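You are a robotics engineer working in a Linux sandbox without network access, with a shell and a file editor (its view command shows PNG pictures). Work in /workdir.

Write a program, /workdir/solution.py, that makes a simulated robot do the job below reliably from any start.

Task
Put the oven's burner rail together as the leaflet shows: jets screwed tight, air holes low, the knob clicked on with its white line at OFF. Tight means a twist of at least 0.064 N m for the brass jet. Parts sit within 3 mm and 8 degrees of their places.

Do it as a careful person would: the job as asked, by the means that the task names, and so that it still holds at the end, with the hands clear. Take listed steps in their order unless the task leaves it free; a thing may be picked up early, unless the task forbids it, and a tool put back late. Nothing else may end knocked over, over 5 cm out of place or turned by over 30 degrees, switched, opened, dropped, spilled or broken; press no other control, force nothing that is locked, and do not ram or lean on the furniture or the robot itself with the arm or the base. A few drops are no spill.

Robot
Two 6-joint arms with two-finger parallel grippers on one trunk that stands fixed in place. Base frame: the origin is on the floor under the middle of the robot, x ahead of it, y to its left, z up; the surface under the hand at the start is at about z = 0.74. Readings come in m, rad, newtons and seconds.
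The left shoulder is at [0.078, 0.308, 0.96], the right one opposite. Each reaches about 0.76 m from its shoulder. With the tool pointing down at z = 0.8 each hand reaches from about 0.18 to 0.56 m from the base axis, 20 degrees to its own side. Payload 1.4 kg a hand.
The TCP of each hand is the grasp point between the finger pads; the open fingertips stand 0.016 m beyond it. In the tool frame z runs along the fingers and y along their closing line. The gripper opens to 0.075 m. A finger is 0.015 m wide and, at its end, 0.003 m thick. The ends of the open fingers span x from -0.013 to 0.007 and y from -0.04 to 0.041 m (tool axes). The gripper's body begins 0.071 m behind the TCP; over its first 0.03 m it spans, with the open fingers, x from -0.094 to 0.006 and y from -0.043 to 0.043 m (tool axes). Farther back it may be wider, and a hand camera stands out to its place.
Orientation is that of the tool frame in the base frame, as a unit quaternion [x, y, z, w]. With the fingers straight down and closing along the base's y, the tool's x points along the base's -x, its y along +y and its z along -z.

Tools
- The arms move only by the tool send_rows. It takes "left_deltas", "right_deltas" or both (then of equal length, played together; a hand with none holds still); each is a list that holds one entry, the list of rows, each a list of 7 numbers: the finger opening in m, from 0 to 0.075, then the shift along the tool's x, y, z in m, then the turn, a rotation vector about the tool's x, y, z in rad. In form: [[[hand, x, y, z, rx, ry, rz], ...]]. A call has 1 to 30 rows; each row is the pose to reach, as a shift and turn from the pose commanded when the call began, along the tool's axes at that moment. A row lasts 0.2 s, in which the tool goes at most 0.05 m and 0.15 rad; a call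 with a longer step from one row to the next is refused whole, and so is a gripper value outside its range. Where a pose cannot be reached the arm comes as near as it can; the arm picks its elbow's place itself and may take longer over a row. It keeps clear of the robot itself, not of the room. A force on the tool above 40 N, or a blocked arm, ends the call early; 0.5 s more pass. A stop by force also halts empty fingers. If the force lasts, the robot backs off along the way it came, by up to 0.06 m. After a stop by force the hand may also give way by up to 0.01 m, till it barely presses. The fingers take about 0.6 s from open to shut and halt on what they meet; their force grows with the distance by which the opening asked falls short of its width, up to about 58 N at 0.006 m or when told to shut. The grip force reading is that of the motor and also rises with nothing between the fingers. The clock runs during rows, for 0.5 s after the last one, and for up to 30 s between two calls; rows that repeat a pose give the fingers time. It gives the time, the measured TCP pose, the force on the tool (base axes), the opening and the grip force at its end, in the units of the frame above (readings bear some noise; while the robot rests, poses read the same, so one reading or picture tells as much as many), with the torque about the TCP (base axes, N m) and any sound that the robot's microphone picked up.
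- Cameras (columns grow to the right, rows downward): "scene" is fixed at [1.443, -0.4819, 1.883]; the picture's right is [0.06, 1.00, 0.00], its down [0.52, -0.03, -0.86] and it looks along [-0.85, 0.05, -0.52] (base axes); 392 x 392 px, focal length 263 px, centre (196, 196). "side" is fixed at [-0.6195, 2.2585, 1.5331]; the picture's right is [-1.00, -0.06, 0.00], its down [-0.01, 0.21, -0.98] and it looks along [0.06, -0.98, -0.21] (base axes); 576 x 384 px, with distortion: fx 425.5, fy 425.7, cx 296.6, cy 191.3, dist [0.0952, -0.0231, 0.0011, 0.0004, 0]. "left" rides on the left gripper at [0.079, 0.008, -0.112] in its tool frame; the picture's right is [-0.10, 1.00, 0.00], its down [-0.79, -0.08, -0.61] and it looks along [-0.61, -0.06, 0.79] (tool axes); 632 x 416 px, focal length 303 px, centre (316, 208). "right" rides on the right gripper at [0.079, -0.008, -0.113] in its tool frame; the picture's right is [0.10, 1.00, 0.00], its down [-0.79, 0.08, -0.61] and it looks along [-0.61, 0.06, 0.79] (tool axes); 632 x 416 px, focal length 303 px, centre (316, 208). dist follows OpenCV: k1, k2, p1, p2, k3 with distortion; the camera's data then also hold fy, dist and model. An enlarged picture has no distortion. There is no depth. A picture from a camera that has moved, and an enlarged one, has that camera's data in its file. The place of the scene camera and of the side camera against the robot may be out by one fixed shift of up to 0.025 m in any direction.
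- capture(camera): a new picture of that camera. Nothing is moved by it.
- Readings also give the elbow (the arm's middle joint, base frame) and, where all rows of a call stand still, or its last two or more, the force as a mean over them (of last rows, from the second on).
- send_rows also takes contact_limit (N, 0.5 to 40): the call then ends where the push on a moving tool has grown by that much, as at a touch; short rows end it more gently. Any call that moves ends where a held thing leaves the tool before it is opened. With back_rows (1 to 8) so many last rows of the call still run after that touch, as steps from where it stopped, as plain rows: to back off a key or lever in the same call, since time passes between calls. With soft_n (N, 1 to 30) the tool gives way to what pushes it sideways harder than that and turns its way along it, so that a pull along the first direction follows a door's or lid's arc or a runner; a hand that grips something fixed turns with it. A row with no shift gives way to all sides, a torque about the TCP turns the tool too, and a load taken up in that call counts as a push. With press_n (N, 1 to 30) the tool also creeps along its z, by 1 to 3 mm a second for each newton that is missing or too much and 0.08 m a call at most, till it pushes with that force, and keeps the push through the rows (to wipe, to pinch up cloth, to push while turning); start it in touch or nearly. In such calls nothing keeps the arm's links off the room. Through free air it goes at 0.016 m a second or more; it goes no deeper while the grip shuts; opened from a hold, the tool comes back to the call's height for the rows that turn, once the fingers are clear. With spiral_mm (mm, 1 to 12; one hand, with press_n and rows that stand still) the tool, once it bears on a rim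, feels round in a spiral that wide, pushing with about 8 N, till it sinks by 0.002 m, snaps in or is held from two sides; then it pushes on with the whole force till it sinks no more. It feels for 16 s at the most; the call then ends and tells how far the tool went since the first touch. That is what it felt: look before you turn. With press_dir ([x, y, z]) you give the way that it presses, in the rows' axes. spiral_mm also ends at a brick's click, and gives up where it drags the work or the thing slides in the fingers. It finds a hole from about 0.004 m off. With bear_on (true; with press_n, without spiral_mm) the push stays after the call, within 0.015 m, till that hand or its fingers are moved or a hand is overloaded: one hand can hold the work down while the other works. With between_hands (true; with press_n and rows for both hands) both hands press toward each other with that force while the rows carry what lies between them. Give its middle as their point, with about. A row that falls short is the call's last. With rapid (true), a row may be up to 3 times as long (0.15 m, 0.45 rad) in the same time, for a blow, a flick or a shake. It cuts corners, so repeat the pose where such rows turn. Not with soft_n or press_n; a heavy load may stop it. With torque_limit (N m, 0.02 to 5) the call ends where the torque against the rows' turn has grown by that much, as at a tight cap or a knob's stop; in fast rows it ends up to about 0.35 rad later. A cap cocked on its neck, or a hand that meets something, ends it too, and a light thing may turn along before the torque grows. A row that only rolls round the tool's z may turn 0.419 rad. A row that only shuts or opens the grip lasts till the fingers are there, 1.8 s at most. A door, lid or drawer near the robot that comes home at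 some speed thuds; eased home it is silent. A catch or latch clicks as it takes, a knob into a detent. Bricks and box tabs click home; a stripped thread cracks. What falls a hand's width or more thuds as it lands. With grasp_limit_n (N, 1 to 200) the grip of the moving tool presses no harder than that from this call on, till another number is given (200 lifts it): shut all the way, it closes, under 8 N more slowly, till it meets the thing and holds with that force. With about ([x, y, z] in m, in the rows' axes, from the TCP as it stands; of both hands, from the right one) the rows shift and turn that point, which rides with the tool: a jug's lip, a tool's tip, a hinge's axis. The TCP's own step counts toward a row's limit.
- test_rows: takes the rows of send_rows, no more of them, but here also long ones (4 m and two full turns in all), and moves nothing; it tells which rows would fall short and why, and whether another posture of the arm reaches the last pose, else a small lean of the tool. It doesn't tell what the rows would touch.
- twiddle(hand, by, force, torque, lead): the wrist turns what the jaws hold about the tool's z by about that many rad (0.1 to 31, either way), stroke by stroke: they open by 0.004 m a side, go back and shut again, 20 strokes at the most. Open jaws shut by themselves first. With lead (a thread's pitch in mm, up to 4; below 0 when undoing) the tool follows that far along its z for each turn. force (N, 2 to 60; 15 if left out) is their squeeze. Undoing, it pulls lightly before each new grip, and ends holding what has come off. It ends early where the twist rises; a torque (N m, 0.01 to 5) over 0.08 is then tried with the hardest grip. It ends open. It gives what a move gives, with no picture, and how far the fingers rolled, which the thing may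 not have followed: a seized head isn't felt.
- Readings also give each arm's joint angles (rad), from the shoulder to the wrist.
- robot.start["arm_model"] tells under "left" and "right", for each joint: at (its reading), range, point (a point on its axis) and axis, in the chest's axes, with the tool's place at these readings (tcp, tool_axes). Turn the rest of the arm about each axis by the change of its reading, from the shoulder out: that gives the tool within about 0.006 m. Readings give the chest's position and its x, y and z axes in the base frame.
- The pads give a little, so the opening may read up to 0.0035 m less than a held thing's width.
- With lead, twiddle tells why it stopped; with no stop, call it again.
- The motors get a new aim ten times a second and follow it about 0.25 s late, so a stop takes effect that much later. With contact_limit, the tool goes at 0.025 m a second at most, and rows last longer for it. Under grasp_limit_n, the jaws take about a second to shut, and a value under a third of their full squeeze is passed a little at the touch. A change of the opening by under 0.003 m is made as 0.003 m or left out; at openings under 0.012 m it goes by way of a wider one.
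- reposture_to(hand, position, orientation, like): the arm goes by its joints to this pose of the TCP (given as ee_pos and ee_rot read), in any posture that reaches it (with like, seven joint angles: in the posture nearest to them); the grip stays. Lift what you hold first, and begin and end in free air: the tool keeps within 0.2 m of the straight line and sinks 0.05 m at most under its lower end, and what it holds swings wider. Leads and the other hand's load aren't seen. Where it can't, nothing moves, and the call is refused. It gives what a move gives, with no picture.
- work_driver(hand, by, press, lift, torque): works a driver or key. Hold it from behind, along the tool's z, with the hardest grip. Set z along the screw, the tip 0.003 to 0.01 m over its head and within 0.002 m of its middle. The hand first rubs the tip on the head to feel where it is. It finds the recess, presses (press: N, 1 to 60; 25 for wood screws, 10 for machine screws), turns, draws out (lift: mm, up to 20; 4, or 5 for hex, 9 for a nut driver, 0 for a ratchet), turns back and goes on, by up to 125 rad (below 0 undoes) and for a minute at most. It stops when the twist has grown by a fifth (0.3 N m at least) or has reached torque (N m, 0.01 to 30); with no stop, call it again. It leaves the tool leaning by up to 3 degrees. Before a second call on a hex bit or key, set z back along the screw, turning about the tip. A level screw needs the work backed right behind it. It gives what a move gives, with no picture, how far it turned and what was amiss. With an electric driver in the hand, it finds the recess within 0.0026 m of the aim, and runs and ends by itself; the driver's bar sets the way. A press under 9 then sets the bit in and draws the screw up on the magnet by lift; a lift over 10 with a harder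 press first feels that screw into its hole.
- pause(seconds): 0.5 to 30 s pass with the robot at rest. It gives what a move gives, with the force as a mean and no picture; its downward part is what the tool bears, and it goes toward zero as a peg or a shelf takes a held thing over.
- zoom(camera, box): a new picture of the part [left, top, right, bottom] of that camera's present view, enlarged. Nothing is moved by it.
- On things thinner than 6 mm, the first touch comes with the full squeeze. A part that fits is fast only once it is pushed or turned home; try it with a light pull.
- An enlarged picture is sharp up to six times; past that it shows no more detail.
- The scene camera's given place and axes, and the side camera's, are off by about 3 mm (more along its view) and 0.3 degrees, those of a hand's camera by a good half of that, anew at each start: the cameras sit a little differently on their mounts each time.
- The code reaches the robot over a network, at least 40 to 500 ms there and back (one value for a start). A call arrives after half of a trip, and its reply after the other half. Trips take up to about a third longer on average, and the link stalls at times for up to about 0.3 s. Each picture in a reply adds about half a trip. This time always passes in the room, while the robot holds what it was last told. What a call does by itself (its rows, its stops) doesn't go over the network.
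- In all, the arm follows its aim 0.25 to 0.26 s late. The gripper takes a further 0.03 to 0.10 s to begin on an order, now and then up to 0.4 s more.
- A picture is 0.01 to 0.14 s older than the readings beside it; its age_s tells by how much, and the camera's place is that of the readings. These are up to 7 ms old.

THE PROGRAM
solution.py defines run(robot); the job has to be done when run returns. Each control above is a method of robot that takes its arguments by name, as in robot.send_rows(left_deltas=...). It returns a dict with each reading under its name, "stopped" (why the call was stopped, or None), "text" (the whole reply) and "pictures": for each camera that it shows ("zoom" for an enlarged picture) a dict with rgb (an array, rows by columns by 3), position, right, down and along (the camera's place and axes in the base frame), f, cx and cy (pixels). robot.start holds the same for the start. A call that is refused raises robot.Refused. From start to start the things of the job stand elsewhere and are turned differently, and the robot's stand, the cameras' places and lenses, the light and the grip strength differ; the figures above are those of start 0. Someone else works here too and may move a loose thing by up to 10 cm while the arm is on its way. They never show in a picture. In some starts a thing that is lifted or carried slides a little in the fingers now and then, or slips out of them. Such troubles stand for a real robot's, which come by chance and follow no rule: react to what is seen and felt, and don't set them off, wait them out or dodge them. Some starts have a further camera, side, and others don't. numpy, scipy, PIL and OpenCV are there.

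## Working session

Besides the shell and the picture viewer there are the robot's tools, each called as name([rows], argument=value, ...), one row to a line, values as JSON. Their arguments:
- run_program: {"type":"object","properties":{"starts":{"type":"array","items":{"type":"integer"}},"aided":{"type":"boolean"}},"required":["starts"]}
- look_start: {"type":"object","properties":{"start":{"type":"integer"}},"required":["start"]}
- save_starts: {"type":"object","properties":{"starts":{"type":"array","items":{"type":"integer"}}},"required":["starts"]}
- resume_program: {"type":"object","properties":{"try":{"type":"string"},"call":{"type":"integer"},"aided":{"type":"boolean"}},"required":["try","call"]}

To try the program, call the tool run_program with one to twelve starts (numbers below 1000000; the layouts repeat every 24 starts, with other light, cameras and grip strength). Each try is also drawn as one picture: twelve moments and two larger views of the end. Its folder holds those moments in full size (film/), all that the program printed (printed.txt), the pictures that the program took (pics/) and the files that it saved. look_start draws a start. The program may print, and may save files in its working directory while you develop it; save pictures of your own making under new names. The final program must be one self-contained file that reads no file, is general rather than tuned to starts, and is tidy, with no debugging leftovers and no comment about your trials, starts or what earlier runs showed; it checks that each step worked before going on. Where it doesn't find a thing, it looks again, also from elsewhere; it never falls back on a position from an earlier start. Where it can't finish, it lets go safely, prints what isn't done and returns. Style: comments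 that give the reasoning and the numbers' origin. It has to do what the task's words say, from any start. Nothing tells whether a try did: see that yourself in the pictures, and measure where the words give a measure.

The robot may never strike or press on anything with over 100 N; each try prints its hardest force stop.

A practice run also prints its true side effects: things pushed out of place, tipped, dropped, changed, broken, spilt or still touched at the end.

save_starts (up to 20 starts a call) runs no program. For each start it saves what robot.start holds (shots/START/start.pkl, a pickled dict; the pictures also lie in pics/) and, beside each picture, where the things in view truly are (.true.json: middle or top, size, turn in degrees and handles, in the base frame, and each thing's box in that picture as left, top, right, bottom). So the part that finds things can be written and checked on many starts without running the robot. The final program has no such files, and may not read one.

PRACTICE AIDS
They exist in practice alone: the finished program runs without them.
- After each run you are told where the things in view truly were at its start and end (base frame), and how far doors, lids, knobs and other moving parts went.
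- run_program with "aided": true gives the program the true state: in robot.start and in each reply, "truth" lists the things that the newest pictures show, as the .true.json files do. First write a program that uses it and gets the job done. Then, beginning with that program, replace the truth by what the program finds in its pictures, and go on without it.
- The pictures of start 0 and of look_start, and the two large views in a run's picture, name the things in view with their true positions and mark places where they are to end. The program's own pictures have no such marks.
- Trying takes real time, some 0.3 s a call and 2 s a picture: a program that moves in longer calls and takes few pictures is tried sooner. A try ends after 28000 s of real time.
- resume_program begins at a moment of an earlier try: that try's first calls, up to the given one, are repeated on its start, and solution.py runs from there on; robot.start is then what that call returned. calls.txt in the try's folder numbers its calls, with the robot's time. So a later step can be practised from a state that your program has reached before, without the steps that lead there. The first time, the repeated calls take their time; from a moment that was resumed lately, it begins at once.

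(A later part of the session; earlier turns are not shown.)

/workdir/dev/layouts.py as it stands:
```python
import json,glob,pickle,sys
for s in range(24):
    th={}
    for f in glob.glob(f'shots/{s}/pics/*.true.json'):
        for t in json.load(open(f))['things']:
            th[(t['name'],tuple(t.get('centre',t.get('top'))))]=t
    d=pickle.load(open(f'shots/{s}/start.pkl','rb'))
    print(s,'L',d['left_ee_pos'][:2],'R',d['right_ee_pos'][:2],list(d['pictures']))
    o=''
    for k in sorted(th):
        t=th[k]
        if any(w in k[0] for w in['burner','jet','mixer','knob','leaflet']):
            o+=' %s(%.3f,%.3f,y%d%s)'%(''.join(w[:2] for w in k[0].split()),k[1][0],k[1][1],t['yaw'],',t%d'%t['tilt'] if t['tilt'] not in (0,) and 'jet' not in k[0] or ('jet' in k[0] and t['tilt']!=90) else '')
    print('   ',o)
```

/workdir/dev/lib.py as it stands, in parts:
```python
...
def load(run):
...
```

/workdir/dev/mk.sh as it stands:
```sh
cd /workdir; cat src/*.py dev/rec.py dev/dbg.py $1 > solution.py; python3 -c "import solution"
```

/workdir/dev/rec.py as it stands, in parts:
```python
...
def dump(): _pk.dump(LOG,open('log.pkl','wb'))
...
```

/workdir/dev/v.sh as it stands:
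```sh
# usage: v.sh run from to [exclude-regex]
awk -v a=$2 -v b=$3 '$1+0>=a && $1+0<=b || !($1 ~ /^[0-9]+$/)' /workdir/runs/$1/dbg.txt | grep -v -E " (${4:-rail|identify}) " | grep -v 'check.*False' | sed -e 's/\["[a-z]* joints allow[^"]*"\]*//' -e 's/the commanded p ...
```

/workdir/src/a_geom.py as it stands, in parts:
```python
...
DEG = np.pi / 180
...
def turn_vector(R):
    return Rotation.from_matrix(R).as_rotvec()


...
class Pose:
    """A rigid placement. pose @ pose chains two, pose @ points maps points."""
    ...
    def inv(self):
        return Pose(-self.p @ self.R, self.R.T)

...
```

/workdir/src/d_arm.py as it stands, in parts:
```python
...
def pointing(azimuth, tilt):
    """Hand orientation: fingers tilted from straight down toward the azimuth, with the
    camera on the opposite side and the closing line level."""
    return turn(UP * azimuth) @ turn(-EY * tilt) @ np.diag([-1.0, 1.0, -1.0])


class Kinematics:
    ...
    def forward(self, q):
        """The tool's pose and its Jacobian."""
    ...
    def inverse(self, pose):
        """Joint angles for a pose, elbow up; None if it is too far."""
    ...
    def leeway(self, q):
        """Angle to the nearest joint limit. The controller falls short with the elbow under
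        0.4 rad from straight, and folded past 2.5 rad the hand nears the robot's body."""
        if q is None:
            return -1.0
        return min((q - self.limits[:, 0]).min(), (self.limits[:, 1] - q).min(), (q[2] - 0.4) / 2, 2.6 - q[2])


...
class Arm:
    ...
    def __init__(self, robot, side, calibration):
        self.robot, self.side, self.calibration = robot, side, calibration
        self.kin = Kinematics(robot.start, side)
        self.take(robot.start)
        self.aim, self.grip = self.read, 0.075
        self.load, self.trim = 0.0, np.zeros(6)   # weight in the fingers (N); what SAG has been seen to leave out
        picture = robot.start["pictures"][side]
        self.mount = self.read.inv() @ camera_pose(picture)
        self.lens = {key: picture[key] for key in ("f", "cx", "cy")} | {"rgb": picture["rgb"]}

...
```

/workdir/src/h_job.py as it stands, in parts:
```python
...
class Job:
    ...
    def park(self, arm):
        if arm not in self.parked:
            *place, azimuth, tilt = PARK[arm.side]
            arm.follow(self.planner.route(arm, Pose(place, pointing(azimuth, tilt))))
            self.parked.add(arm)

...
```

```bash
cd /workdir; ls runs/029_start55 runs/029_start55/pics | head -30; for s in 55 59 65; do echo == $s; grep -n mishap runs/029_start$s/dbg.txt | cut -c1-200; done; cat dev/rep.py dev/replay.py dev/mont.py; python3 dev/layouts.py
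```

```text
runs/029_start55:
calls.txt
dbg.txt
film
film.png
log.pkl
pics
printed.txt
solution.py

runs/029_start55/pics:
000_left.json
000_left.png
000_right.json
000_right.png
000_scene.json
000_scene.png
000_side.json
000_side.png
004_left.json
004_left.png
005_zoom.json
005_zoom.png
006_zoom.json
006_zoom.png
007_zoom.json
007_zoom.png
008_zoom.json
008_zoom.png
009_zoom.json
== 55
145:187 549s mishap the rail doesn't show
163:209 613s mishap the rail doesn't show
166:214 623s mishap the rail doesn't show
169:219 633s mishap the rail doesn't show
== 59
90:96 247s mishap the way to the first jet's seat has changed
97:104 266s mishap the way to the first jet's seat has changed
156:203 528s mishap the first jet isn't down and tight
191:277 641s mishap the first jet isn't down and tight
== 65
85:98 225s mishap the rail doesn't show
89:108 244s mishap the rail doesn't show
93:118 262s mishap the rail doesn't show
97:128 280s mishap the rail doesn't show
import pickle,sys,numpy as np
L=[l for l in pickle.load(open(sys.argv[1]+'/log.pkl','rb')) if l[0] not in('note','start')]
a,b=int(sys.argv[2]),int(sys.argv[3])
for i in range(a,min(b,len(L))+1):
    k,kw,r=L[i-1]
    if k in('zoom','capture'): print(i,k); continue
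    s=kw.get('hand') or ('left' if 'left_deltas' in kw else 'right')
    o={x:v for x,v in kw.items() if 'deltas' not in x}
    if s+'_deltas' in kw: o['n']=len(kw[s+'_deltas'][0]); o['g']=round(kw[s+'_deltas'][0][-1][0],4)
    print(i,k,s,o,'t',r.get('time'),np.round(np.array(r[s+'_ee_pos'])*1e3,1).tolist(),'F',r[s+'_contact_force'],'T',r[s+'_torque'],'op',r[s+'_opening'],r[s+'_gripper_force'],r['stopped'],[l for l in r['text'].split('\n') if l and not l.startswith(('left_','right_','chest','time'))])
# offline replay: exec after setting RUN, N; leaves job
import pickle,sys,glob,json,time
for f in sorted(glob.glob('/workdir/src/[a-h]_*.py'))+['/workdir/dev/rec.py','/workdir/dev/dbg.py']: exec(compile(open(f).read(),f,'exec'))
class End(BaseException): pass
class Play:
    class Refused(Exception): pass
    def __init__(s,run,n):
        L=pickle.load(open('/workdir/runs/'+run+'/log.pkl','rb')); s.start=L[0][2]; s.old=[l for l in L if l[0] not in('note','start')][:n]; LOG.append(L[0])
    def __getattr__(s,n):
        def g(**kw):
            if not s.old: raise End()
            l=s.old.pop(0); assert l[0]==n,(ncalls(),l[0],n); LOG.append(l); return l[2]
        return g
def replay(run,n):
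    job=Job(Play(run,n))
    try: job.run()
    except (End,Halt): pass
    return job
import sys,cv2,numpy as np
# usage: mont.py out cols scale rot files...
out,cols,scale,rot=sys.argv[1],int(sys.argv[2]),float(sys.argv[3]),int(sys.argv[4])
ims=[]
for f in sys.argv[5:]:
    im=cv2.imread(f)
    if rot: im=im[::-1,::-1].copy()
    im=cv2.resize(im,None,fx=scale,fy=scale,interpolation=cv2.INTER_AREA if scale<1 else cv2.INTER_CUBIC)
    cv2.putText(im,f.split('/')[-1][:-4],(3,12),0,0.4,(0,255,0),1)
    ims.append(im)
h=max(i.shape[0] for i in ims);w=max(i.shape[1] for i in ims)
rows=(len(ims)+cols-1)//cols
M=np.zeros((rows*h,cols*w,3),np.uint8)
for k,i in enumerate(ims): M[k//cols*h:k//cols*h+i.shape[0],k%cols*w:k%cols*w+i.shape[1]]=i
cv2.imwrite(out,M)
0 L [0.2879, 0.4268] R [0.3486, -0.1868] ['scene', 'right', 'left', 'side']
     brje(0.334,0.005,y71) brje(0.369,0.113,y5) brje(0.387,0.069,y-63) bura(0.495,0.022,y-95) labuhe(0.424,-0.285,y118) labuhe(0.506,-0.181,y-34) lomitu(0.334,0.275,y107) lomitu(0.425,0.328,y-103) shmitu(0.314,0.103,y172) smbuhe(0.320,-0.107,y-139)
1 L [0.3292, 0.2206] R [0.3176, -0.0947] ['scene', 'right', 'left', 'side']
     brje(0.339,0.146,y172) brje(0.391,0.174,y-94) brje(0.391,0.312,y-109) bura(0.536,0.100,y-88) gakn(0.391,0.106,y-103) labuhe(0.362,-0.050,y6) labuhe(0.502,-0.123,y69) le(0.745,0.096,y-94) lomitu(0.302,0.367,y57) lomitu(0.595,0.324,y-77) shmitu(0.411,0.258,y165) smbuhe(0.370,0.039,y-16)
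2 L [0.2852, 0.2761] R [0.268, -0.0351] ['scene', 'right', 'left', 'side']
     brje(0.291,0.287,y46) brje(0.292,0.342,y-95) brje(0.357,0.393,y46) bura(0.517,0.227,y94) gakn(0.342,0.173,y-155) labuhe(0.290,0.089,y145) labuhe(0.358,-0.028,y-64) le(0.709,0.200,y-91) lomitu(0.299,0.429,y148) lomitu(0.396,0.255,y-140) shmitu(0.280,0.488,y53) smbuhe(0.482,0.006,y94)
3 L [0.2869, 0.1701] R [0.3082, -0.1254] ['scene', 'right', 'left', 'side']
     brje(0.274,0.169,y150) brje(0.292,0.223,y-121) brje(0.309,0.058,y127) bura(0.490,0.123,y-91) gakn(0.381,0.071,y-152) labuhe(0.273,-0.064,y-46) labuhe(0.335,-0.164,y-58) le(0.683,0.209,y-94) lomitu(0.375,0.266,y24) lomitu(0.493,0.310,y11) shmitu(0.289,0.305,y70) smbuhe(0.372,0.171,y-41)
4 L [0.3222, 0.2283] R [0.2677, -0.0295] ['scene', 'right', 'left', 'side']
     brje(0.360,0.237,y-67) brje(0.444,0.305,y-96) brje(0.453,0.208,y3) bura(0.553,0.229,y-92) gakn(0.374,0.130,y-98) labuhe(0.460,-0.073,y-77) labuhe(0.596,0.022,y64) lomitu(0.383,0.444,y-75) lomitu(0.400,0.330,y-70) shmitu(0.458,0.404,y-165) smbuhe(0.361,0.035,y176)
5 L [0.297, 0.1518] R [0.3135, -0.1066] ['scene', 'right', 'left', 'side']
     brje(0.234,0.171,y-97) brje(0.300,0.211,y-157) brje(0.353,0.066,y78) bura(0.472,0.124,y-88) gakn(0.226,-0.093,y-75) labuhe(0.310,-0.149,y152) labuhe(0.490,-0.087,y90) le(0.666,0.178,y-91) lomitu(0.285,0.270,y107) lomitu(0.486,0.401,y-58) shmitu(0.353,0.346,y169) smbuhe(0.340,-0.066,y-19)
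6 L [0.2652, 0.4569] R [0.3116, -0.1321] ['scene', 'right', 'left', 'side']
     brje(0.351,-0.005,y-97) brje(0.378,0.040,y-166) brje(0.433,-0.027,y-152) bura(0.553,0.085,y-91) gakn(0.329,-0.149,y129) labuhe(0.380,0.235,y-130) labuhe(0.454,-0.129,y150) lomitu(0.409,0.375,y156) lomitu(0.524,0.318,y119) shmitu(0.395,0.139,y-15) smbuhe(0.592,-0.161,y-30)
7 L [0.3047, 0.2523] R [0.2689, -0.0242] ['scene', 'right', 'left', 'side']
     brje(0.443,0.402,y-122) brje(0.490,0.498,y-119) brje(0.503,0.180,y-59) bura(0.625,0.267,y-91) gakn(0.385,0.099,y-92) labuhe(0.473,0.097,y18) labuhe(0.594,-0.018,y87) lomitu(0.399,0.240,y11) lomitu(0.500,0.278,y152) shmitu(0.395,0.470,y-46) smbuhe(0.407,-0.011,y119)
8 L [0.2401, 0.4865] R [0.3131, -0.1101] ['scene', 'right', 'left', 'side']
     brje(0.254,0.230,y-132) brje(0.377,0.207,y109) brje(0.379,0.304,y94) bura(0.501,0.158,y-97) gakn(0.384,-0.033,y-59) labuhe(0.333,0.137,y121) labuhe(0.498,-0.091,y-141) lomitu(0.346,0.546,y156) lomitu(0.385,0.475,y-72) shmitu(0.312,0.214,y29) smbuhe(0.379,-0.131,y56)
9 L [0.2877, 0.4217] R [0.3124, -0.2411] ['scene', 'right', 'left', 'side']
     brje(0.297,-0.018,y-121) brje(0.297,0.210,y66) brje(0.314,0.121,y124) bura(0.465,0.111,y-67) gakn(0.367,-0.091,y6) labuhe(0.296,-0.139,y109) labuhe(0.433,-0.230,y-16) lomitu(0.424,0.383,y-174) lomitu(0.543,0.336,y-19) shmitu(0.318,0.283,y14) smbuhe(0.340,-0.237,y52)
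10 L [0.345, 0.1897] R [0.2658, -0.0659] ['scene', 'right', 'left', 'side']
     brje(0.419,0.144,y-92) brje(0.422,0.266,y-119) brje(0.424,0.218,y-157) bura(0.530,0.130,y-90) gakn(0.392,0.069,y165) labuhe(0.356,-0.100,y54) labuhe(0.424,-0.202,y-108) le(0.764,0.120,y-91) lomitu(0.319,0.340,y-18) lomitu(0.629,0.135,y60) shmitu(0.376,0.349,y109) smbuhe(0.353,0.154,y132)
11 L [0.2993, 0.2603] R [0.3203, -0.09] ['scene', 'right', 'left', 'side']
     brje(0.278,0.146,y-69) brje(0.285,0.301,y137) brje(0.292,0.411,y71) bura(0.429,0.154,y-88) gakn(0.308,0.094,y-80) labuhe(0.258,0.023,y173) labuhe(0.416,-0.074,y-104) le(0.667,0.202,y-90) lomitu(0.290,0.354,y4) lomitu(0.535,0.191,y-39) shmitu(0.279,0.194,y-139) smbuhe(0.275,-0.088,y-24)
12 L [0.2791, 0.1855] R [0.2667, -0.0594] ['scene', 'right', 'left', 'side']
     brje(0.303,0.330,y110) brje(0.346,0.208,y-151) brje(0.347,0.095,y89) bura(0.491,0.230,y-94) gakn(0.273,0.117,y12) labuhe(0.311,-0.008,y-93) labuhe(0.509,-0.154,y4) lomitu(0.297,0.396,y50) lomitu(0.401,0.489,y-141) shmitu(0.330,0.151,y77) smbuhe(0.385,-0.095,y31)
13 L [0.3489, 0.186] R [0.3195, -0.0906] ['scene', 'right', 'left', 'side']
     brje(0.325,0.209,y58) brje(0.406,0.328,y-1) brje(0.420,0.238,y-169) bura(0.561,0.132,y-85) gakn(0.353,0.141,y-176) labuhe(0.414,-0.053,y-10) labuhe(0.498,-0.112,y1) le(0.759,0.180,y-90) lomitu(0.375,0.458,y-14) lomitu(0.514,0.392,y-172) shmitu(0.360,0.267,y45) smbuhe(0.386,0.078,y-116)
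14 L [0.2789, 0.1826] R [0.2695, -0.0322] ['scene', 'right', 'left', 'side']
     brje(0.302,0.242,y-7) brje(0.347,0.393,y-2) brje(0.349,0.226,y-136) bura(0.450,0.215,y-91) gakn(0.247,0.137,y-61) labuhe(0.279,-0.063,y-166) labuhe(0.484,-0.061,y62) le(0.651,0.200,y-88) lomitu(0.225,0.279,y-70) lomitu(0.397,0.456,y-22) shmitu(0.340,0.141,y-93) smbuhe(0.317,-0.156,y19)
15 L [0.2751, 0.4407] R [0.2774, -0.1852] ['scene', 'right', 'left', 'side']
     brje(0.424,0.073,y89) brje(0.448,-0.006,y-151) brje(0.506,0.261,y56) bura(0.562,0.027,y-84) gakn(0.342,-0.108,y-37) labuhe(0.351,-0.003,y-143) labuhe(0.431,-0.128,y-15) lomitu(0.307,0.118,y69) lomitu(0.354,0.263,y-16) shmitu(0.452,0.406,y-29) smbuhe(0.593,-0.198,y78)
16 L [0.2295, 0.5016] R [0.2679, -0.0511] ['scene', 'right', 'left', 'side']
     brje(0.406,0.246,y179) brje(0.440,0.459,y66) brje(0.471,0.214,y18) bura(0.598,0.145,y-91) gakn(0.427,0.066,y-156) labuhe(0.423,-0.071,y120) labuhe(0.633,-0.064,y96) lomitu(0.536,0.427,y-12) lomitu(0.598,0.354,y175) shmitu(0.481,0.379,y78) smbuhe(0.486,0.287,y-84)
17 L [0.3095, 0.2483] R [0.2868, -0.4206] ['scene', 'right', 'left', 'side']
     brje(0.415,0.216,y-130) brje(0.472,0.229,y9) brje(0.489,0.024,y-120,t0) bura(0.609,0.179,y-98) gakn(0.490,0.142,y174) labuhe(0.453,-0.046,y-54) labuhe(0.598,-0.075,y38) lomitu(0.443,0.506,y94) lomitu(0.683,0.426,y93) shmitu(0.558,0.396,y-96) smbuhe(0.377,0.090,y155)
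18 L [0.3106, 0.1146] R [0.3189, -0.231] ['scene', 'right', 'left', 'side']
     brje(0.276,0.047,y-39) brje(0.290,0.170,y-40) brje(0.383,-0.034,y-59) bura(0.501,0.023,y-96) gakn(0.308,-0.024,y66) labuhe(0.302,-0.200,y-172) labuhe(0.369,0.088,y104) le(0.708,0.075,y-91) lomitu(0.355,0.337,y144) lomitu(0.367,0.266,y160) shmitu(0.333,0.158,y-8) smbuhe(0.378,-0.299,y170)
19 L [0.1835, 0.5264] R [0.2682, -0.0257] ['scene', 'right', 'left', 'side']
     brje(0.340,0.251,y126) brje(0.383,0.197,y175) brje(0.426,0.279,y52) bura(0.540,0.251,y-82) gakn(0.349,0.152,y83) labuhe(0.330,0.333,y162) labuhe(0.580,-0.025,y113) lomitu(0.401,0.507,y33) lomitu(0.426,0.457,y158) shmitu(0.583,0.462,y56) smbuhe(0.388,0.066,y69)
20 L [0.3622, 0.2961] R [0.2698, -0.025] ['scene', 'right', 'left', 'side']
     brje(0.409,0.361,y-82) brje(0.428,0.218,y78) brje(0.475,0.374,y-120) bura(0.544,0.191,y-100) gakn(0.402,0.164,y159) labuhe(0.383,0.078,y-161) labuhe(0.463,-0.026,y-131) le(0.764,0.151,y-91) lomitu(0.311,0.154,y64) lomitu(0.527,0.453,y28) shmitu(0.344,0.309,y-25) smbuhe(0.325,-0.070,y80)
21 L [0.2989, 0.1459] R [0.3066, -0.1255] ['scene', 'right', 'left', 'side']
     brje(0.366,0.159,y-154) brje(0.401,0.081,y-39) brje(0.502,0.256,y92) bura(0.507,0.074,y95) gakn(0.292,-0.023,y47) labuhe(0.308,0.062,y140) labuhe(0.369,-0.081,y116) le(0.710,0.113,y-89) lomitu(0.311,0.290,y-19) lomitu(0.404,0.341,y128) shmitu(0.333,0.341,y87) smbuhe(0.572,-0.146,y61)
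22 L [0.2856, 0.1713] R [0.253, -0.0948] ['scene', 'right', 'left', 'side']
     brje(0.350,0.136,y169) brje(0.399,0.176,y100) brje(0.446,0.162,y20) bura(0.549,0.167,y-87) gakn(0.418,0.077,y-172) labuhe(0.422,-0.021,y158) labuhe(0.571,-0.085,y50) lomitu(0.378,0.473,y163) lomitu(0.434,0.220,y-95) shmitu(0.405,0.338,y57) smbuhe(0.381,-0.138,y-119)
23 L [0.3513, 0.2272] R [0.2669, -0.0577] ['scene', 'right', 'left', 'side']
     brje(0.304,0.240,y-20) brje(0.338,0.330,y-139) brje(0.349,0.282,y150) bura(0.488,0.224,y-73) gakn(0.304,0.105,y-3) labuhe(0.296,0.019,y-82) labuhe(0.521,-0.021,y7) le(0.713,0.203,y-91) lomitu(0.276,0.352,y40) lomitu(0.580,0.436,y61) shmitu(0.380,0.492,y-130) smbuhe(0.303,-0.071,y-146)
```

View /workdir/start0/pics/000_scene.png

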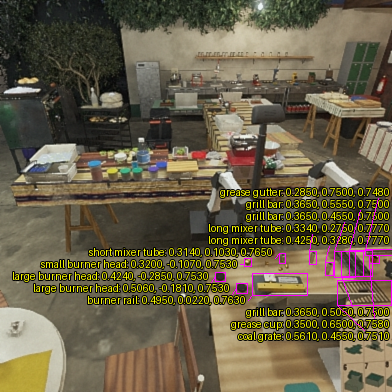

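```bash
cd /workdir; ls runs/029_start55/pics | grep png | sed -n '/^18[0-9]/p;/^20[5-9]/p'; ls runs/029_start65/pics | grep png | sed -n '/^09[0-9]/p'; sh dev/v.sh 029_start55 175 215 identify; sh dev/v.sh 029_start65 85 100 identify
```

```text
205_left.png
207_zoom.png
092_left.png
093_zoom.png
095_left.png
096_zoom.png
175 516s settle [-5.4,-0.4,-10.8] w0.67 op24
177 516s hold 0.70 change [0.1,-0.4,1.8] [-0.2,0.3,0.2] at [39.0,0.8,54.3]
177 516s rail 0.71 n225
178 522s settle [-3.6,0.4,-7.0] w0.82 op24
180 522s hold 0.77 change [0.0,-0.1,-0.1] [0.1,-0.1,-0.1] at [39.0,0.7,54.2]
180 522s rail 0.75 n373
181 529s settle [-1.5,-0.5,-1.5] w0.91 op24
182 533s settle [-1.3,-0.0,-1.4] w1.13 op24
183 538s settle [-1.1,0.7,-2.2] w1.27 op24
184 542s settle [-0.1,0.5,-1.8] w0.98 op24
185 549s at [0.7,-1.8,8.2] [-0.1,-0.7,0.0] F[-6.4,-0.9,0.9] T[0.03,0.11,0.01] op24.0  
187 549s hold 0.77 change [5.3,-0.4,-5.7] [0.1,9.9,-0.1] at [44.3,0.3,48.5]
187 549s mishap the rail doesn't show
188 552s set [452.8,326.8,805.1] az-45 t52 el90
190 561s settle [1.1,2.4,0.9] w1.20 op24
191 561s hold 0.81 change [-1.4,-0.1,2.1] [0.2,-5.4,-0.2] at [42.9,0.3,50.5]
192 566s at [-0.9,0.0,1.8] [0.2,-0.7,-0.3] F[-4.0,-0.8,-0.7] T[0.01,-0.09,-0.03] op24.0  
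195 570s check lomitu 0.94 n122 [458.9,320.2,779.4] el90 (True,) true[456.0,316.0,777.0] y114 t0
195 570s plan left lomitu [453.7,320.2,806.6] az-0 t35 w25
197 575s rail 0.40 n218
198 582s settle [3.6,-0.7,3.8] w0.12 op43
199 582s check lomitu 0.83 n145 [454.3,320.7,778.3] el89 (True,) true[456.0,316.0,777.0] y114 t0
200 588s settle [2.4,-0.5,2.4] w0.24 op43
201 592s settle [3.9,-0.2,2.5] w-0.04 op43
202 597s settle [3.0,-0.2,2.8] w-0.01 op43
203 601s settle [2.8,0.3,2.0] w-0.09 op43
204 603s grip 24.2 35.7
207 613s settle [-1.6,-0.9,-1.1] w1.06 op24
209 613s hold 0.67 change [0.0,0.8,0.2] [0.1,0.5,-0.0] at [37.2,0.5,55.6]
209 613s mishap the rail doesn't show
212 623s settle [-3.3,-1.2,-5.0] w1.15 op24
214 623s hold 0.71 change [-1.6,-0.1,1.6] [0.0,-0.7,-0.0] at [35.5,0.3,57.2]
214 623s mishap the rail doesn't show
85 204s hold 0.75 change [-0.3,-0.0,0.5] [0.1,-1.0,-0.0] at [7.9,1.6,21.7]
85 204s rail 0.80 n358
85 204s seated first jet [0.2,-0.1,2.6]
89 209s rail 0.77 n287
89 209s standing first jet 0.74 [-0.2,0.2,-0.1] [-0.6,-1.1,-0.0] true[650.0,259.0,793.0] y-83 t0
89 209s strokes left [641.7,256.4,801.2] az52 t40 .. [642.3,266.6,801.2] az-60 t40
92 214s rail 0.68 n410
95 219s rail 0.78 n303
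98 225s mishap the rail doesn't show
99 227s strokes left [642.4,255.6,801.2] az52 t40 .. [643.1,265.7,801.2] az-60 t40
```

```bash
cd /workdir; ls runs/029_start55/pics | grep png | tail -22 | tr '\n' ' '; ls runs/029_start65/pics | grep png | tail -22 | tr '\n' ' '; cat > dev/pic.py <<'E'
import pickle,sys,cv2,numpy as np
# usage: pic.py out cols scale run:call ...   (pictures straight from the log, turned upright)
out,cols,scale=sys.argv[1],int(sys.argv[2]),float(sys.argv[3]); ims=[]; C={}
for a in sys.argv[4:]:
    run,ns=a.split(':')
    if run not in C: C[run]=[l for l in pickle.load(open('/workdir/runs/'+run+'/log.pkl','rb')) if l[0] not in('note','start')]
    for n in ns.split(','):
        p=list(C[run][int(n)-1][2]['pictures'].values())[0]
        im=cv2.resize(p['rgb'][::-1,::-1,::-1].copy(),None,fx=scale*632/p['rgb'].shape[1],fy=scale*632/p['rgb'].shape[1],interpolation=cv2.INTER_AREA)
        cv2.putText(im,run[-2:]+':'+n,(3,12),0,0.4,(0,255,0),1); ims.append(im)
h=max(i.shape[0] for i in ims);w=max(i.shape[1] for i in ims)
M=np.zeros(((len(ims)+cols-1)//cols*h,cols*w,3),np.uint8)
for k,i in enumerate(ims): M[k//cols*h:k//cols*h+i.shape[0],k%cols*w:k%cols*w+i.shape[1]]=i
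cv2.imwrite(out,M)
E
python3 dev/pic.py /tmp/a.png 3 0.7 029_start55:186,187,208,209 029_start65:97,98
```

```text
127_left.png 128_zoom.png 202_left.png 203_zoom.png 205_left.png 207_zoom.png 214_left.png 215_zoom.png 217_left.png 218_zoom.png 225_left.png 226_zoom.png 231_zoom.png 235_zoom.png 237_left.png 239_zoom.png 249_left.png 250_zoom.png 254_left.png 255_zoom.png 260_left.png 261_zoom.png 120_left.png 121_zoom.png 123_left.png 124_zoom.png 128_left.png 129_zoom.png 131_left.png 132_zoom.png 134_left.png 135_zoom.png 139_left.png 140_zoom.png 142_left.png 143_zoom.png 146_left.png 147_zoom.png 150_left.png 151_zoom.png 153_left.png 154_zoom.png 157_left.png 158_zoom.png 
```

View /tmp/a.png

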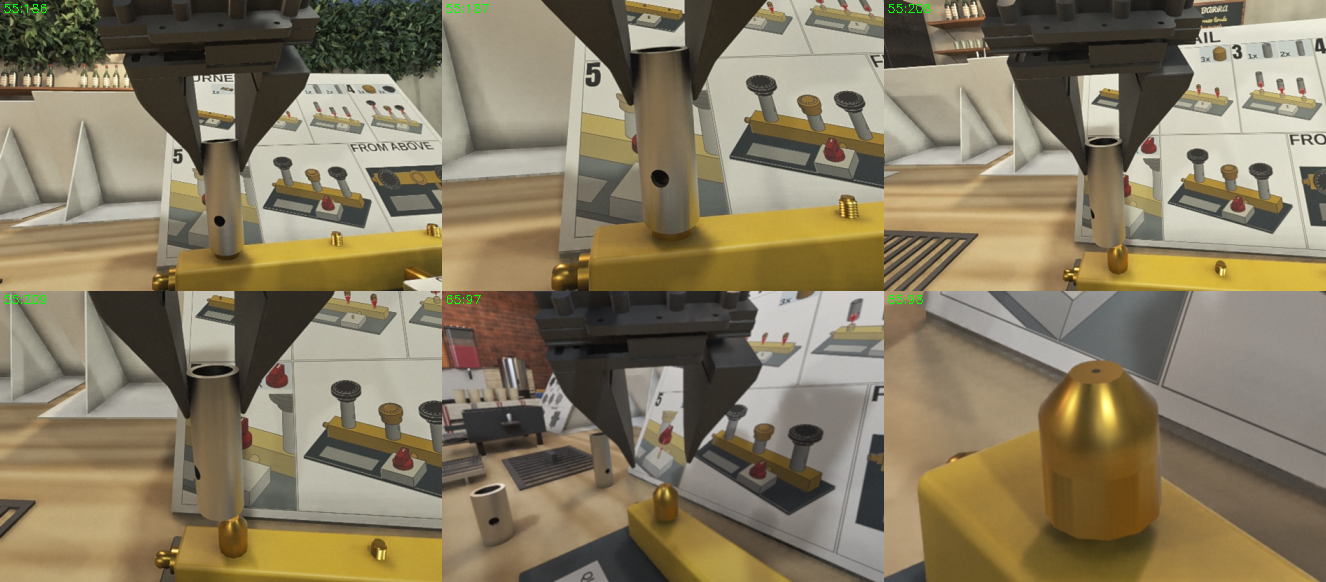

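```bash
cd /workdir; W=150 sh dev/v.sh 029_start59 25 135 'rail|identify|vote'
```

```text
29 41s plan right gakn [307.2,87.5,769.3] az99 t20 w32
32 56s settle [-0.2,0.7,1.6] w-0.49 op50
33 56s check gakn 0.82 n140 [300.0,90.8,753.7] el90 (True,) true[308.0,94.0,753.0] y-80 t0
34 61s settle [0.2,0.8,-0.4] w-0.15 op50
35 63s grip 31.3 37.7
38 71s settle [-2.3,-2.2,-3.6] w0.33 op31
40 71s hold 0.90 change [-0.2,-0.0,0.1] [0.2,0.4,0.2] at [7.6,0.4,27.5]
41 77s settle [-0.3,-0.2,1.2] w-0.54 op31
43 77s hold 0.90 change [0.1,-0.0,-0.1] [0.1,0.2,-0.0] at [7.7,0.4,27.4]
44 83s settle [-0.5,-0.9,-1.1] w-0.35 op31
45 89s at [4.1,1.8,9.3] [1.1,-0.6,0.2] F[-5.3,-7.6,0.0] T[0.03,-0.06,0.0] op31.3  
47 89s hold 0.89 change [-0.0,0.0,0.0] [0.1,0.0,0.2] at [7.7,0.4,27.4]
47 89s seated knob [5.6,1.9,9.7]
49 96s settle [0.2,-1.4,-4.2] w0.47 op31
50 100s settle [0.5,0.3,0.3] w-0.26 op31
51 107s at [4.6,3.3,11.5] [1.0,-1.1,0.2] F[-5.6,-7.0,-0.4] T[0.07,-0.07,-0.02] op31.3  
53 107s hold 0.89 change [-0.1,-0.0,0.0] [0.0,-0.1,-0.1] at [7.6,0.4,27.4]
53 107s seated knob [5.6,3.0,11.9]
55 113s settle [1.8,0.2,2.5] w-0.56 op31
56 118s settle [0.5,2.0,0.9] w0.38 op31
57 122s settle [0.9,0.4,1.4] w-0.14 op31
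58 128s at [0.5,-0.1,-2.6] [0.1,-0.0,0.4] F[-3.9,-5.1,-1.1] T[0.07,-0.07,0.04] op31.3  
60 128s hold 0.90 change [0.2,-0.0,-0.1] [0.1,0.5,0.1] at [7.8,0.3,27.3]
60 128s seated knob [0.2,0.3,-3.4]
61 134s at [0.1,0.8,-1.1] [0.1,0.2,0.4] F[-2.9,-3.9,-1.4] T[0.02,-0.07,0.07] op31.3  
63 134s hold 0.92 change [-0.0,-0.0,-0.1] [0.0,-0.3,-0.2] at [7.8,0.3,27.2]
63 134s seated knob [0.2,0.4,-1.1]
64 141s at [-0.3,0.3,-6.5] [0.3,0.3,0.2] F[-3.2,-3.8,-3.6] T[0.35,-0.36,-0.02] op31.3  ['heard: snap']
68 143s standing knob 0.88 [-0.2,-0.0,-6.0] [-0.3,-0.9,0.0] true[394.0,110.0,783.0] y-88 t0
68 143s plan left brje [295.3,415.6,759.5] az71 t-38 w18
72 184s settle [-1.6,-0.6,0.9] w-0.17 op36
73 184s check brje 0.72 n101 [290.8,403.5,752.4] el0 (True,) true[292.0,411.0,749.0] y71 t90
74 189s settle [-2.3,-1.3,-0.1] w-0.15 op36
75 194s settle [-0.8,0.7,0.9] w0.00 op36
76 195s grip 16.9 38.3
77 196s set [375.9,368.9,761.4] az-60 t45 el90
80 212s settle [-0.9,0.9,-0.4] w0.91 op17
81 212s hold 0.74 change [0.3,-0.3,-1.6] [0.1,0.5,-0.1] at [8.7,-1.2,18.7]
82 216s at [0.9,-0.3,1.2] [0.1,-0.6,0.1] F[-2.4,-2.8,0.5] T[0.0,-0.04,0.01] op16.9  
85 218s check brje 0.81 n116 [380.8,361.6,751.1] el90 (True,) true[381.0,366.0,751.0] y118 t0
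85 218s plan left brje [382.0,361.9,762.1] az15 t-0 w18
88 230s settle [0.3,-0.9,-0.1] w0.55 op36
89 230s check brje 0.77 n123 [380.5,361.5,751.7] el90 (True,) true[381.0,366.0,751.0] y118 t0
90 235s settle [1.7,0.2,0.1] w-0.36 op36
91 236s grip 16.6 37.5
94 247s settle [0.7,-0.2,-0.3] w0.18 op17
96 247s hold 0.61 change [-0.1,-1.1,-2.2] [0.5,-12.0,0.0] at [2.8,-0.9,19.9]
96 247s mishap the way to the first jet's seat has changed
99 260s settle [-1.5,-0.5,-2.2] w0.46 op17
101 260s hold 0.61 change [-5.8,-0.1,-3.5] [-0.1,-23.4,-0.1] at [-3.0,-0.9,16.4]
102 266s settle [1.3,-1.8,1.3] w0.04 op17
104 266s hold 0.50 change [0.3,0.5,-0.3] [0.0,-17.1,0.0] at [-2.8,-0.5,16.1]
104 266s mishap the way to the first jet's seat has changed
105 268s set [382.3,370.3,757.4] az75 t-38 el90
108 284s settle [-2.2,0.2,-2.5] w0.54 op17
109 284s hold 0.57 change [3.6,-0.1,6.3] [0.2,25.2,0.2] at [0.9,-0.6,22.3]
110 288s at [-0.2,0.2,-1.6] [-0.0,-0.2,-0.1] F[-4.2,-1.1,-0.7] T[0.02,-0.08,-0.04] op16.6  
113 291s check brje 0.71 n118 [380.3,361.1,752.0] el90 (True,) true[379.0,366.0,751.0] y179 t0
113 291s plan left brje [378.5,359.2,762.7] az45 t20 w18
116 300s settle [2.7,0.7,2.0] w-0.35 op36
117 300s check brje 0.79 n126 [381.6,361.5,751.6] el89 (True,) true[379.0,366.0,751.0] y179 t0
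118 305s settle [-0.6,-0.9,-0.9] w-0.02 op36
119 307s grip 16.9 34.2
122 317s settle [-0.7,0.2,-0.6] w0.33 op17
124 317s hold 0.62 change [-0.0,-1.3,-0.4] [0.2,-1.5,-0.1] at [3.5,-1.1,20.5]
125 322s settle [0.8,0.2,1.0] w0.03 op17
127 322s hold 0.64 change [-0.5,-0.6,2.1] [0.3,4.0,-0.1] at [3.0,-1.7,22.6]
128 327s settle [-0.2,-0.4,-0.5] w0.28 op17
129 333s at [0.5,-0.7,-1.5] [-0.1,-0.5,-0.3] F[-3.0,-0.9,-0.9] T[-0.03,-0.08,-0.04] op16.9  
131 333s hold 0.67 change [0.7,0.3,-0.9] [-0.0,1.9,0.0] at [3.6,-1.4,21.7]
131 333s seated first jet [0.4,-0.3,-0.8]
135 337s standing first jet 0.78 [-0.1,0.1,-0.1] [-0.5,-0.3,-0.0] true[456.0,239.0,793.0] y121 t0
135 337s strokes left [455.3,232.9,803.0] az102 t-0 .. [456.3,230.8,803.0] az-52 t-0
```

```bash
cd /workdir; python3 dev/rep.py runs/029_start59 44 58 | cut -c1-260; python3 dev/pic.py /tmp/a.png 4 0.55 029_start59:46,47,96,101,104,109,124,127
```

```text
44 send_rows right {'n': 18, 'g': 0.0} t 82.7 [389.9, 117.2, 823.0] F [-2.1, -1.9, -1.3] T [-0.01, 0.05, -0.01] op 0.0313 37.4 None ["right joints allow a turn about the tool's z of: [2.793, -1.396]"]
45 send_rows right {'n': 28, 'g': 0.0} t 89.1 [394.5, 119.9, 823.4] F [-5.3, -7.6, 0.0] T [0.03, -0.06, 0.0] op 0.0313 37.6 None ["right joints allow a turn about the tool's z of: [2.793, -1.396]"]
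46 capture
47 zoom
48 send_rows right {'n': 2, 'g': 0.0} t 91.7 [398.2, 122.6, 834.2] F [-1.3, -0.3, -2.7] T [0.07, -0.09, -0.01] op 0.0313 37.6 None ["right joints allow a turn about the tool's z of: [2.793, -1.396]"]
49 send_rows right {'n': 19, 'g': 0.0} t 96.1 [389.5, 117.2, 819.5] F [-0.5, -2.0, -1.4] T [0.01, -0.04, 0.01] op 0.0313 37.3 None ["right joints allow a turn about the tool's z of: [2.793, -1.396]"]
50 send_rows right {'n': 18, 'g': 0.0} t 100.3 [389.7, 118.8, 824.1] F [-0.6, 0.0, -1.0] T [0.0, 0.02, 0.01] op 0.0313 37.7 None ["right joints allow a turn about the tool's z of: [2.793, -1.396]"]
51 send_rows right {'n': 28, 'g': 0.0} t 106.6 [393.8, 121.9, 825.3] F [-5.6, -7.0, -0.4] T [0.07, -0.07, -0.02] op 0.0313 37.2 None ["right joints allow a turn about the tool's z of: [2.793, -1.396]"]
52 capture
53 zoom
54 send_rows right {'n': 2, 'g': 0.0} t 109.0 [394.4, 121.0, 830.3] F [-1.1, -1.8, -3.2] T [0.02, -0.05, 0.0] op 0.0313 37.2 None ["right joints allow a turn about the tool's z of: [2.793, -1.396]"]
55 send_rows right {'n': 18, 'g': 0.0} t 113.2 [390.6, 119.6, 826.0] F [0.9, 0.3, -0.8] T [-0.03, -0.02, -0.04] op 0.0313 37.4 None ["right joints allow a turn about the tool's z of: [2.793, -1.396]"]
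56 send_rows right {'n': 18, 'g': 0.0} t 117.5 [389.2, 121.4, 824.3] F [4.2, 3.6, 0.7] T [-0.08, 0.06, 0.01] op 0.0313 37.5 None ["right joints allow a turn about the tool's z of: [2.793, -1.396]"]
57 send_rows right {'n': 18, 'g': 0.0} t 121.7 [389.7, 119.8, 824.8] F [0.8, 1.4, -1.3] T [-0.05, -0.03, -0.06] op 0.0313 37.5 None ["right joints allow a turn about the tool's z of: [2.793, -1.396]"]
58 send_rows right {'n': 28, 'g': 0.0} t 128.0 [389.5, 119.5, 810.6] F [-3.9, -5.1, -1.1] T [0.07, -0.07, 0.04] op 0.0313 37.1 None ["right joints allow a turn about the tool's z of: [2.793, -1.396]"]
```

View /tmp/a.png

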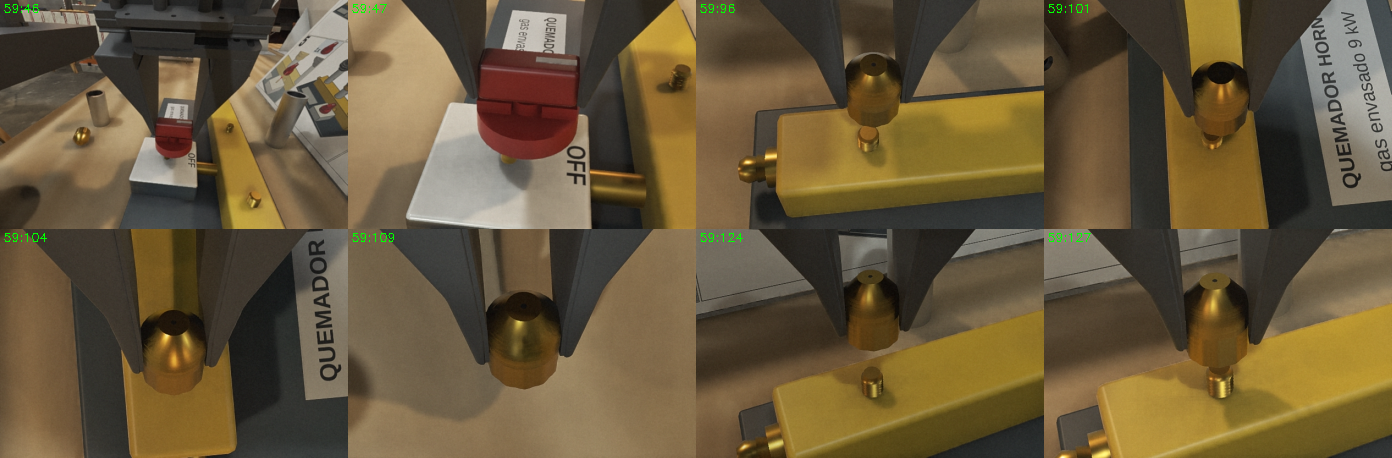

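```bash
cd /workdir; for s in 62 50; do grep mishap runs/029_start$s/dbg.txt | cut -c1-120; done; python3 - <<'E'
import pickle,numpy as np
for run in ('029_start62','029_start50'):
    L=[l for l in pickle.load(open('runs/'+run+'/log.pkl','rb')) if l[0] not in('note','start')]
    n=0
    for i,(k,kw,r) in enumerate(L,1):
        if k=='send_rows' and 'out of reach' in r['text'] and n<2:
            n+=1; s='left' if 'left_deltas' in kw else 'right'
            print(run,i,s,len(kw[s+'_deltas'][0]),r['stopped'],r[s+'_ee_pos'],r[s+'_joint angles'],r[s+'_elbow'],[l for l in r['text'].split('\n') if l and not l.startswith(('left_','right_','chest','time'))])
L=pickle.load(open('runs/029_start62/log.pkl','rb'))[0][2]
print(L['arm_model']['right']['range'], L['arm_model']['left']['range'])
E
grep -B6 -m1 mishap runs/029_start62/dbg.txt | cut -c1-200
```

```text
83 179s mishap the arm fell short
86 184s mishap the arm fell short
89 190s mishap the arm fell short
92 195s mishap the arm fell short
60 155s mishap the arm fell short
207 612s mishap the fingers didn't close on the brass jet as planned
267 792s mishap the fingers missed the middle jet
281 827s mishap the fingers missed the middle jet
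029_start62 82 right 30 None [0.2549, 0.1502, 0.8074] [1.33, 0.974, 0.0, 1.15, 0.819, 1.963, -0.471] [0.117, -0.0691, 1.109] ["right hand out of reach, approached as far as the arm can: row 19 (row 19: the arm would meet the robot's body; short by 0.004 m and 0.052 rad)", "right joints allow a turn about the tool's z of: [1.047, 0.0]"]
029_start62 85 right 17 None [0.2492, 0.1429, 0.8357] [1.351, 0.941, 0.0, 1.11, 0.942, 1.979, -0.56] [0.1109, -0.072, 1.1159] ["right hand out of reach, approached as far as the arm can: row 5 (row 5: the arm would meet the robot's body; short by 0.008 m and 0.087 rad)", "right joints allow a turn about the tool's z of: [2.618, 0.0]"]
029_start50 59 left 30 None [0.4624, 0.3426, 0.9189] [-0.126, 0.806, 0.0, 0.948, 1.506, 1.326, -0.845] [0.2692, 0.3259, 1.1429] ['left hand out of reach, approached as far as the arm can: row 18 (row 18: joint 4 at its end (1 is at the shoulder); short by 0.006 m and 0.07 rad)', "left joints allow a turn about the tool's z of: [1.222, -0.175]"]
[[-2.58309, 3.01942], [-1.53589, 2.05949], [0.0, 0.0], [0.03491, 3.05433], [-1.53589, 1.53589], [0.03491, 3.10669], [-2.05949, 2.05949]] [[-2.58309, 3.01942], [-1.53589, 2.05949], [0.0, 0.0], [0.03491, 3.05433], [-1.53589, 1.53589], [0.03491, 3.10669], [-2.05949, 2.05949]]
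76 160s settle [-0.0,1.3,-0.4] w0.42 op36
77 160s check brje 0.71 n120 [339.3,219.0,751.2] el0 (True,) true[349.0,226.0,749.0] y-136 t90
78 165s settle [-2.1,-1.7,-2.5] w0.08 op36
79 169s settle [0.0,-0.7,-1.7] w0.19 op36
80 170s grip 16.7 38.3
81 172s set [233.4,84.5,761.1] az150 t-38 el90
83 179s mishap the arm fell short
```

```bash
cd /workdir; cat > dev/e16.py <<'E'
import re
def main(robot):
    job=Job(robot); rng=np.random.default_rng(1); res=[]
    for arm in job.arms: job.park(arm)
    for arm in job.arms:
        n=0
        while n<450:
            p=np.array([rng.uniform(0.15,0.6),rng.uniform(-0.35,0.6),rng.uniform(0.76,1.0)])
            if n%2: p[0]=rng.uniform(0.15,0.35)
            q=arm.kin.inverse(Pose(p,pointing(rng.uniform(-np.pi,np.pi),rng.uniform(-45,58)*DEG)))
            if arm.kin.leeway(q)<0.04: continue
            n+=1
            qs=np.linspace(arm.q,q,31)[1:]
            rows=[]
            for x in qs:
                s=arm.aim.inv()@arm.kin.forward(x)[0]; rows.append([0.075,*s.p.tolist(),*turn_vector(s.R).tolist()])
            try: r=robot.test_rows(**{arm.side+'_deltas':[rows]})
            except robot.Refused as e: r={'text':'REF '+str(e)}
            res.append((arm.side,qs,r['text']))
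    _pk.dump(res,open('res.pkl','wb'))
E
sh dev/mk.sh dev/e16.py
```

```text
(no output)
```

run_program(starts=[62])

```text
start 62: the program ran to its end; ended at 76 s after 902 calls; force stops 0; side effects: none; picture: runs/030_start62/film.png
truly, at the start (base frame, m): burner rail middle [0.45, 0.215, 0.763], turned -91.0 degrees; long mixer tube middle [0.397, 0.456, 0.777], turned -22.0 degrees; large burner head middle [0.279, -0.063, 0.753], turned -166.0 degrees; short mixer tube middle [0.34, 0.141, 0.765], turned -93.0 degrees; small burner head middle [0.317, -0.156, 0.753], turned 19.0 degrees; long mixer tube middle [0.225, 0.279, 0.777], turned -70.0 degrees; large burner head middle [0.484, -0.061, 0.753], turned 62.0 degrees; brass jet middle [0.347, 0.393, 0.749], turned -2.0 degrees; brass jet middle [0.302, 0.242, 0.749], turned -7.0 degrees; brass jet middle [0.349, 0.226, 0.749], turned -136.0 degrees; gas knob middle [0.247, 0.137, 0.753], turned -61.0 degrees; leaflet middle [0.651, 0.2, 0.873], turned -88.0 degrees; grill bar middle [0.315, 0.605, 0.75], turned -90.0 degrees
truly, at the end (base frame, m): burner rail middle [0.45, 0.215, 0.763], turned -91.0 degrees; long mixer tube middle [0.397, 0.456, 0.777], turned -22.0 degrees; large burner head middle [0.279, -0.063, 0.753], turned -166.0 degrees; short mixer tube middle [0.34, 0.141, 0.765], turned -93.0 degrees; small burner head middle [0.317, -0.156, 0.753], turned 19.0 degrees; long mixer tube middle [0.225, 0.279, 0.777], turned -70.0 degrees; large burner head middle [0.484, -0.061, 0.753], turned 62.0 degrees; brass jet middle [0.347, 0.393, 0.749], turned -2.0 degrees; brass jet middle [0.302, 0.242, 0.749], turned -7.0 degrees; brass jet middle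 [0.349, 0.226, 0.749], turned -136.0 degrees; gas knob middle [0.247, 0.137, 0.753], turned -61.0 degrees; grill bar middle [0.315, 0.605, 0.75], turned -90.0 degrees; grill bar middle [0.315, 0.655, 0.75], turned -90.0 degrees; grill bar middle [0.315, 0.705, 0.75], turned -90.0 degrees; coal grate middle [0.511, 0.605, 0.751], turned -90.0 degrees; grease cup middle [0.3, 0.8, 0.758], turned -90.0 degrees
mishaps 0 wall 242
```

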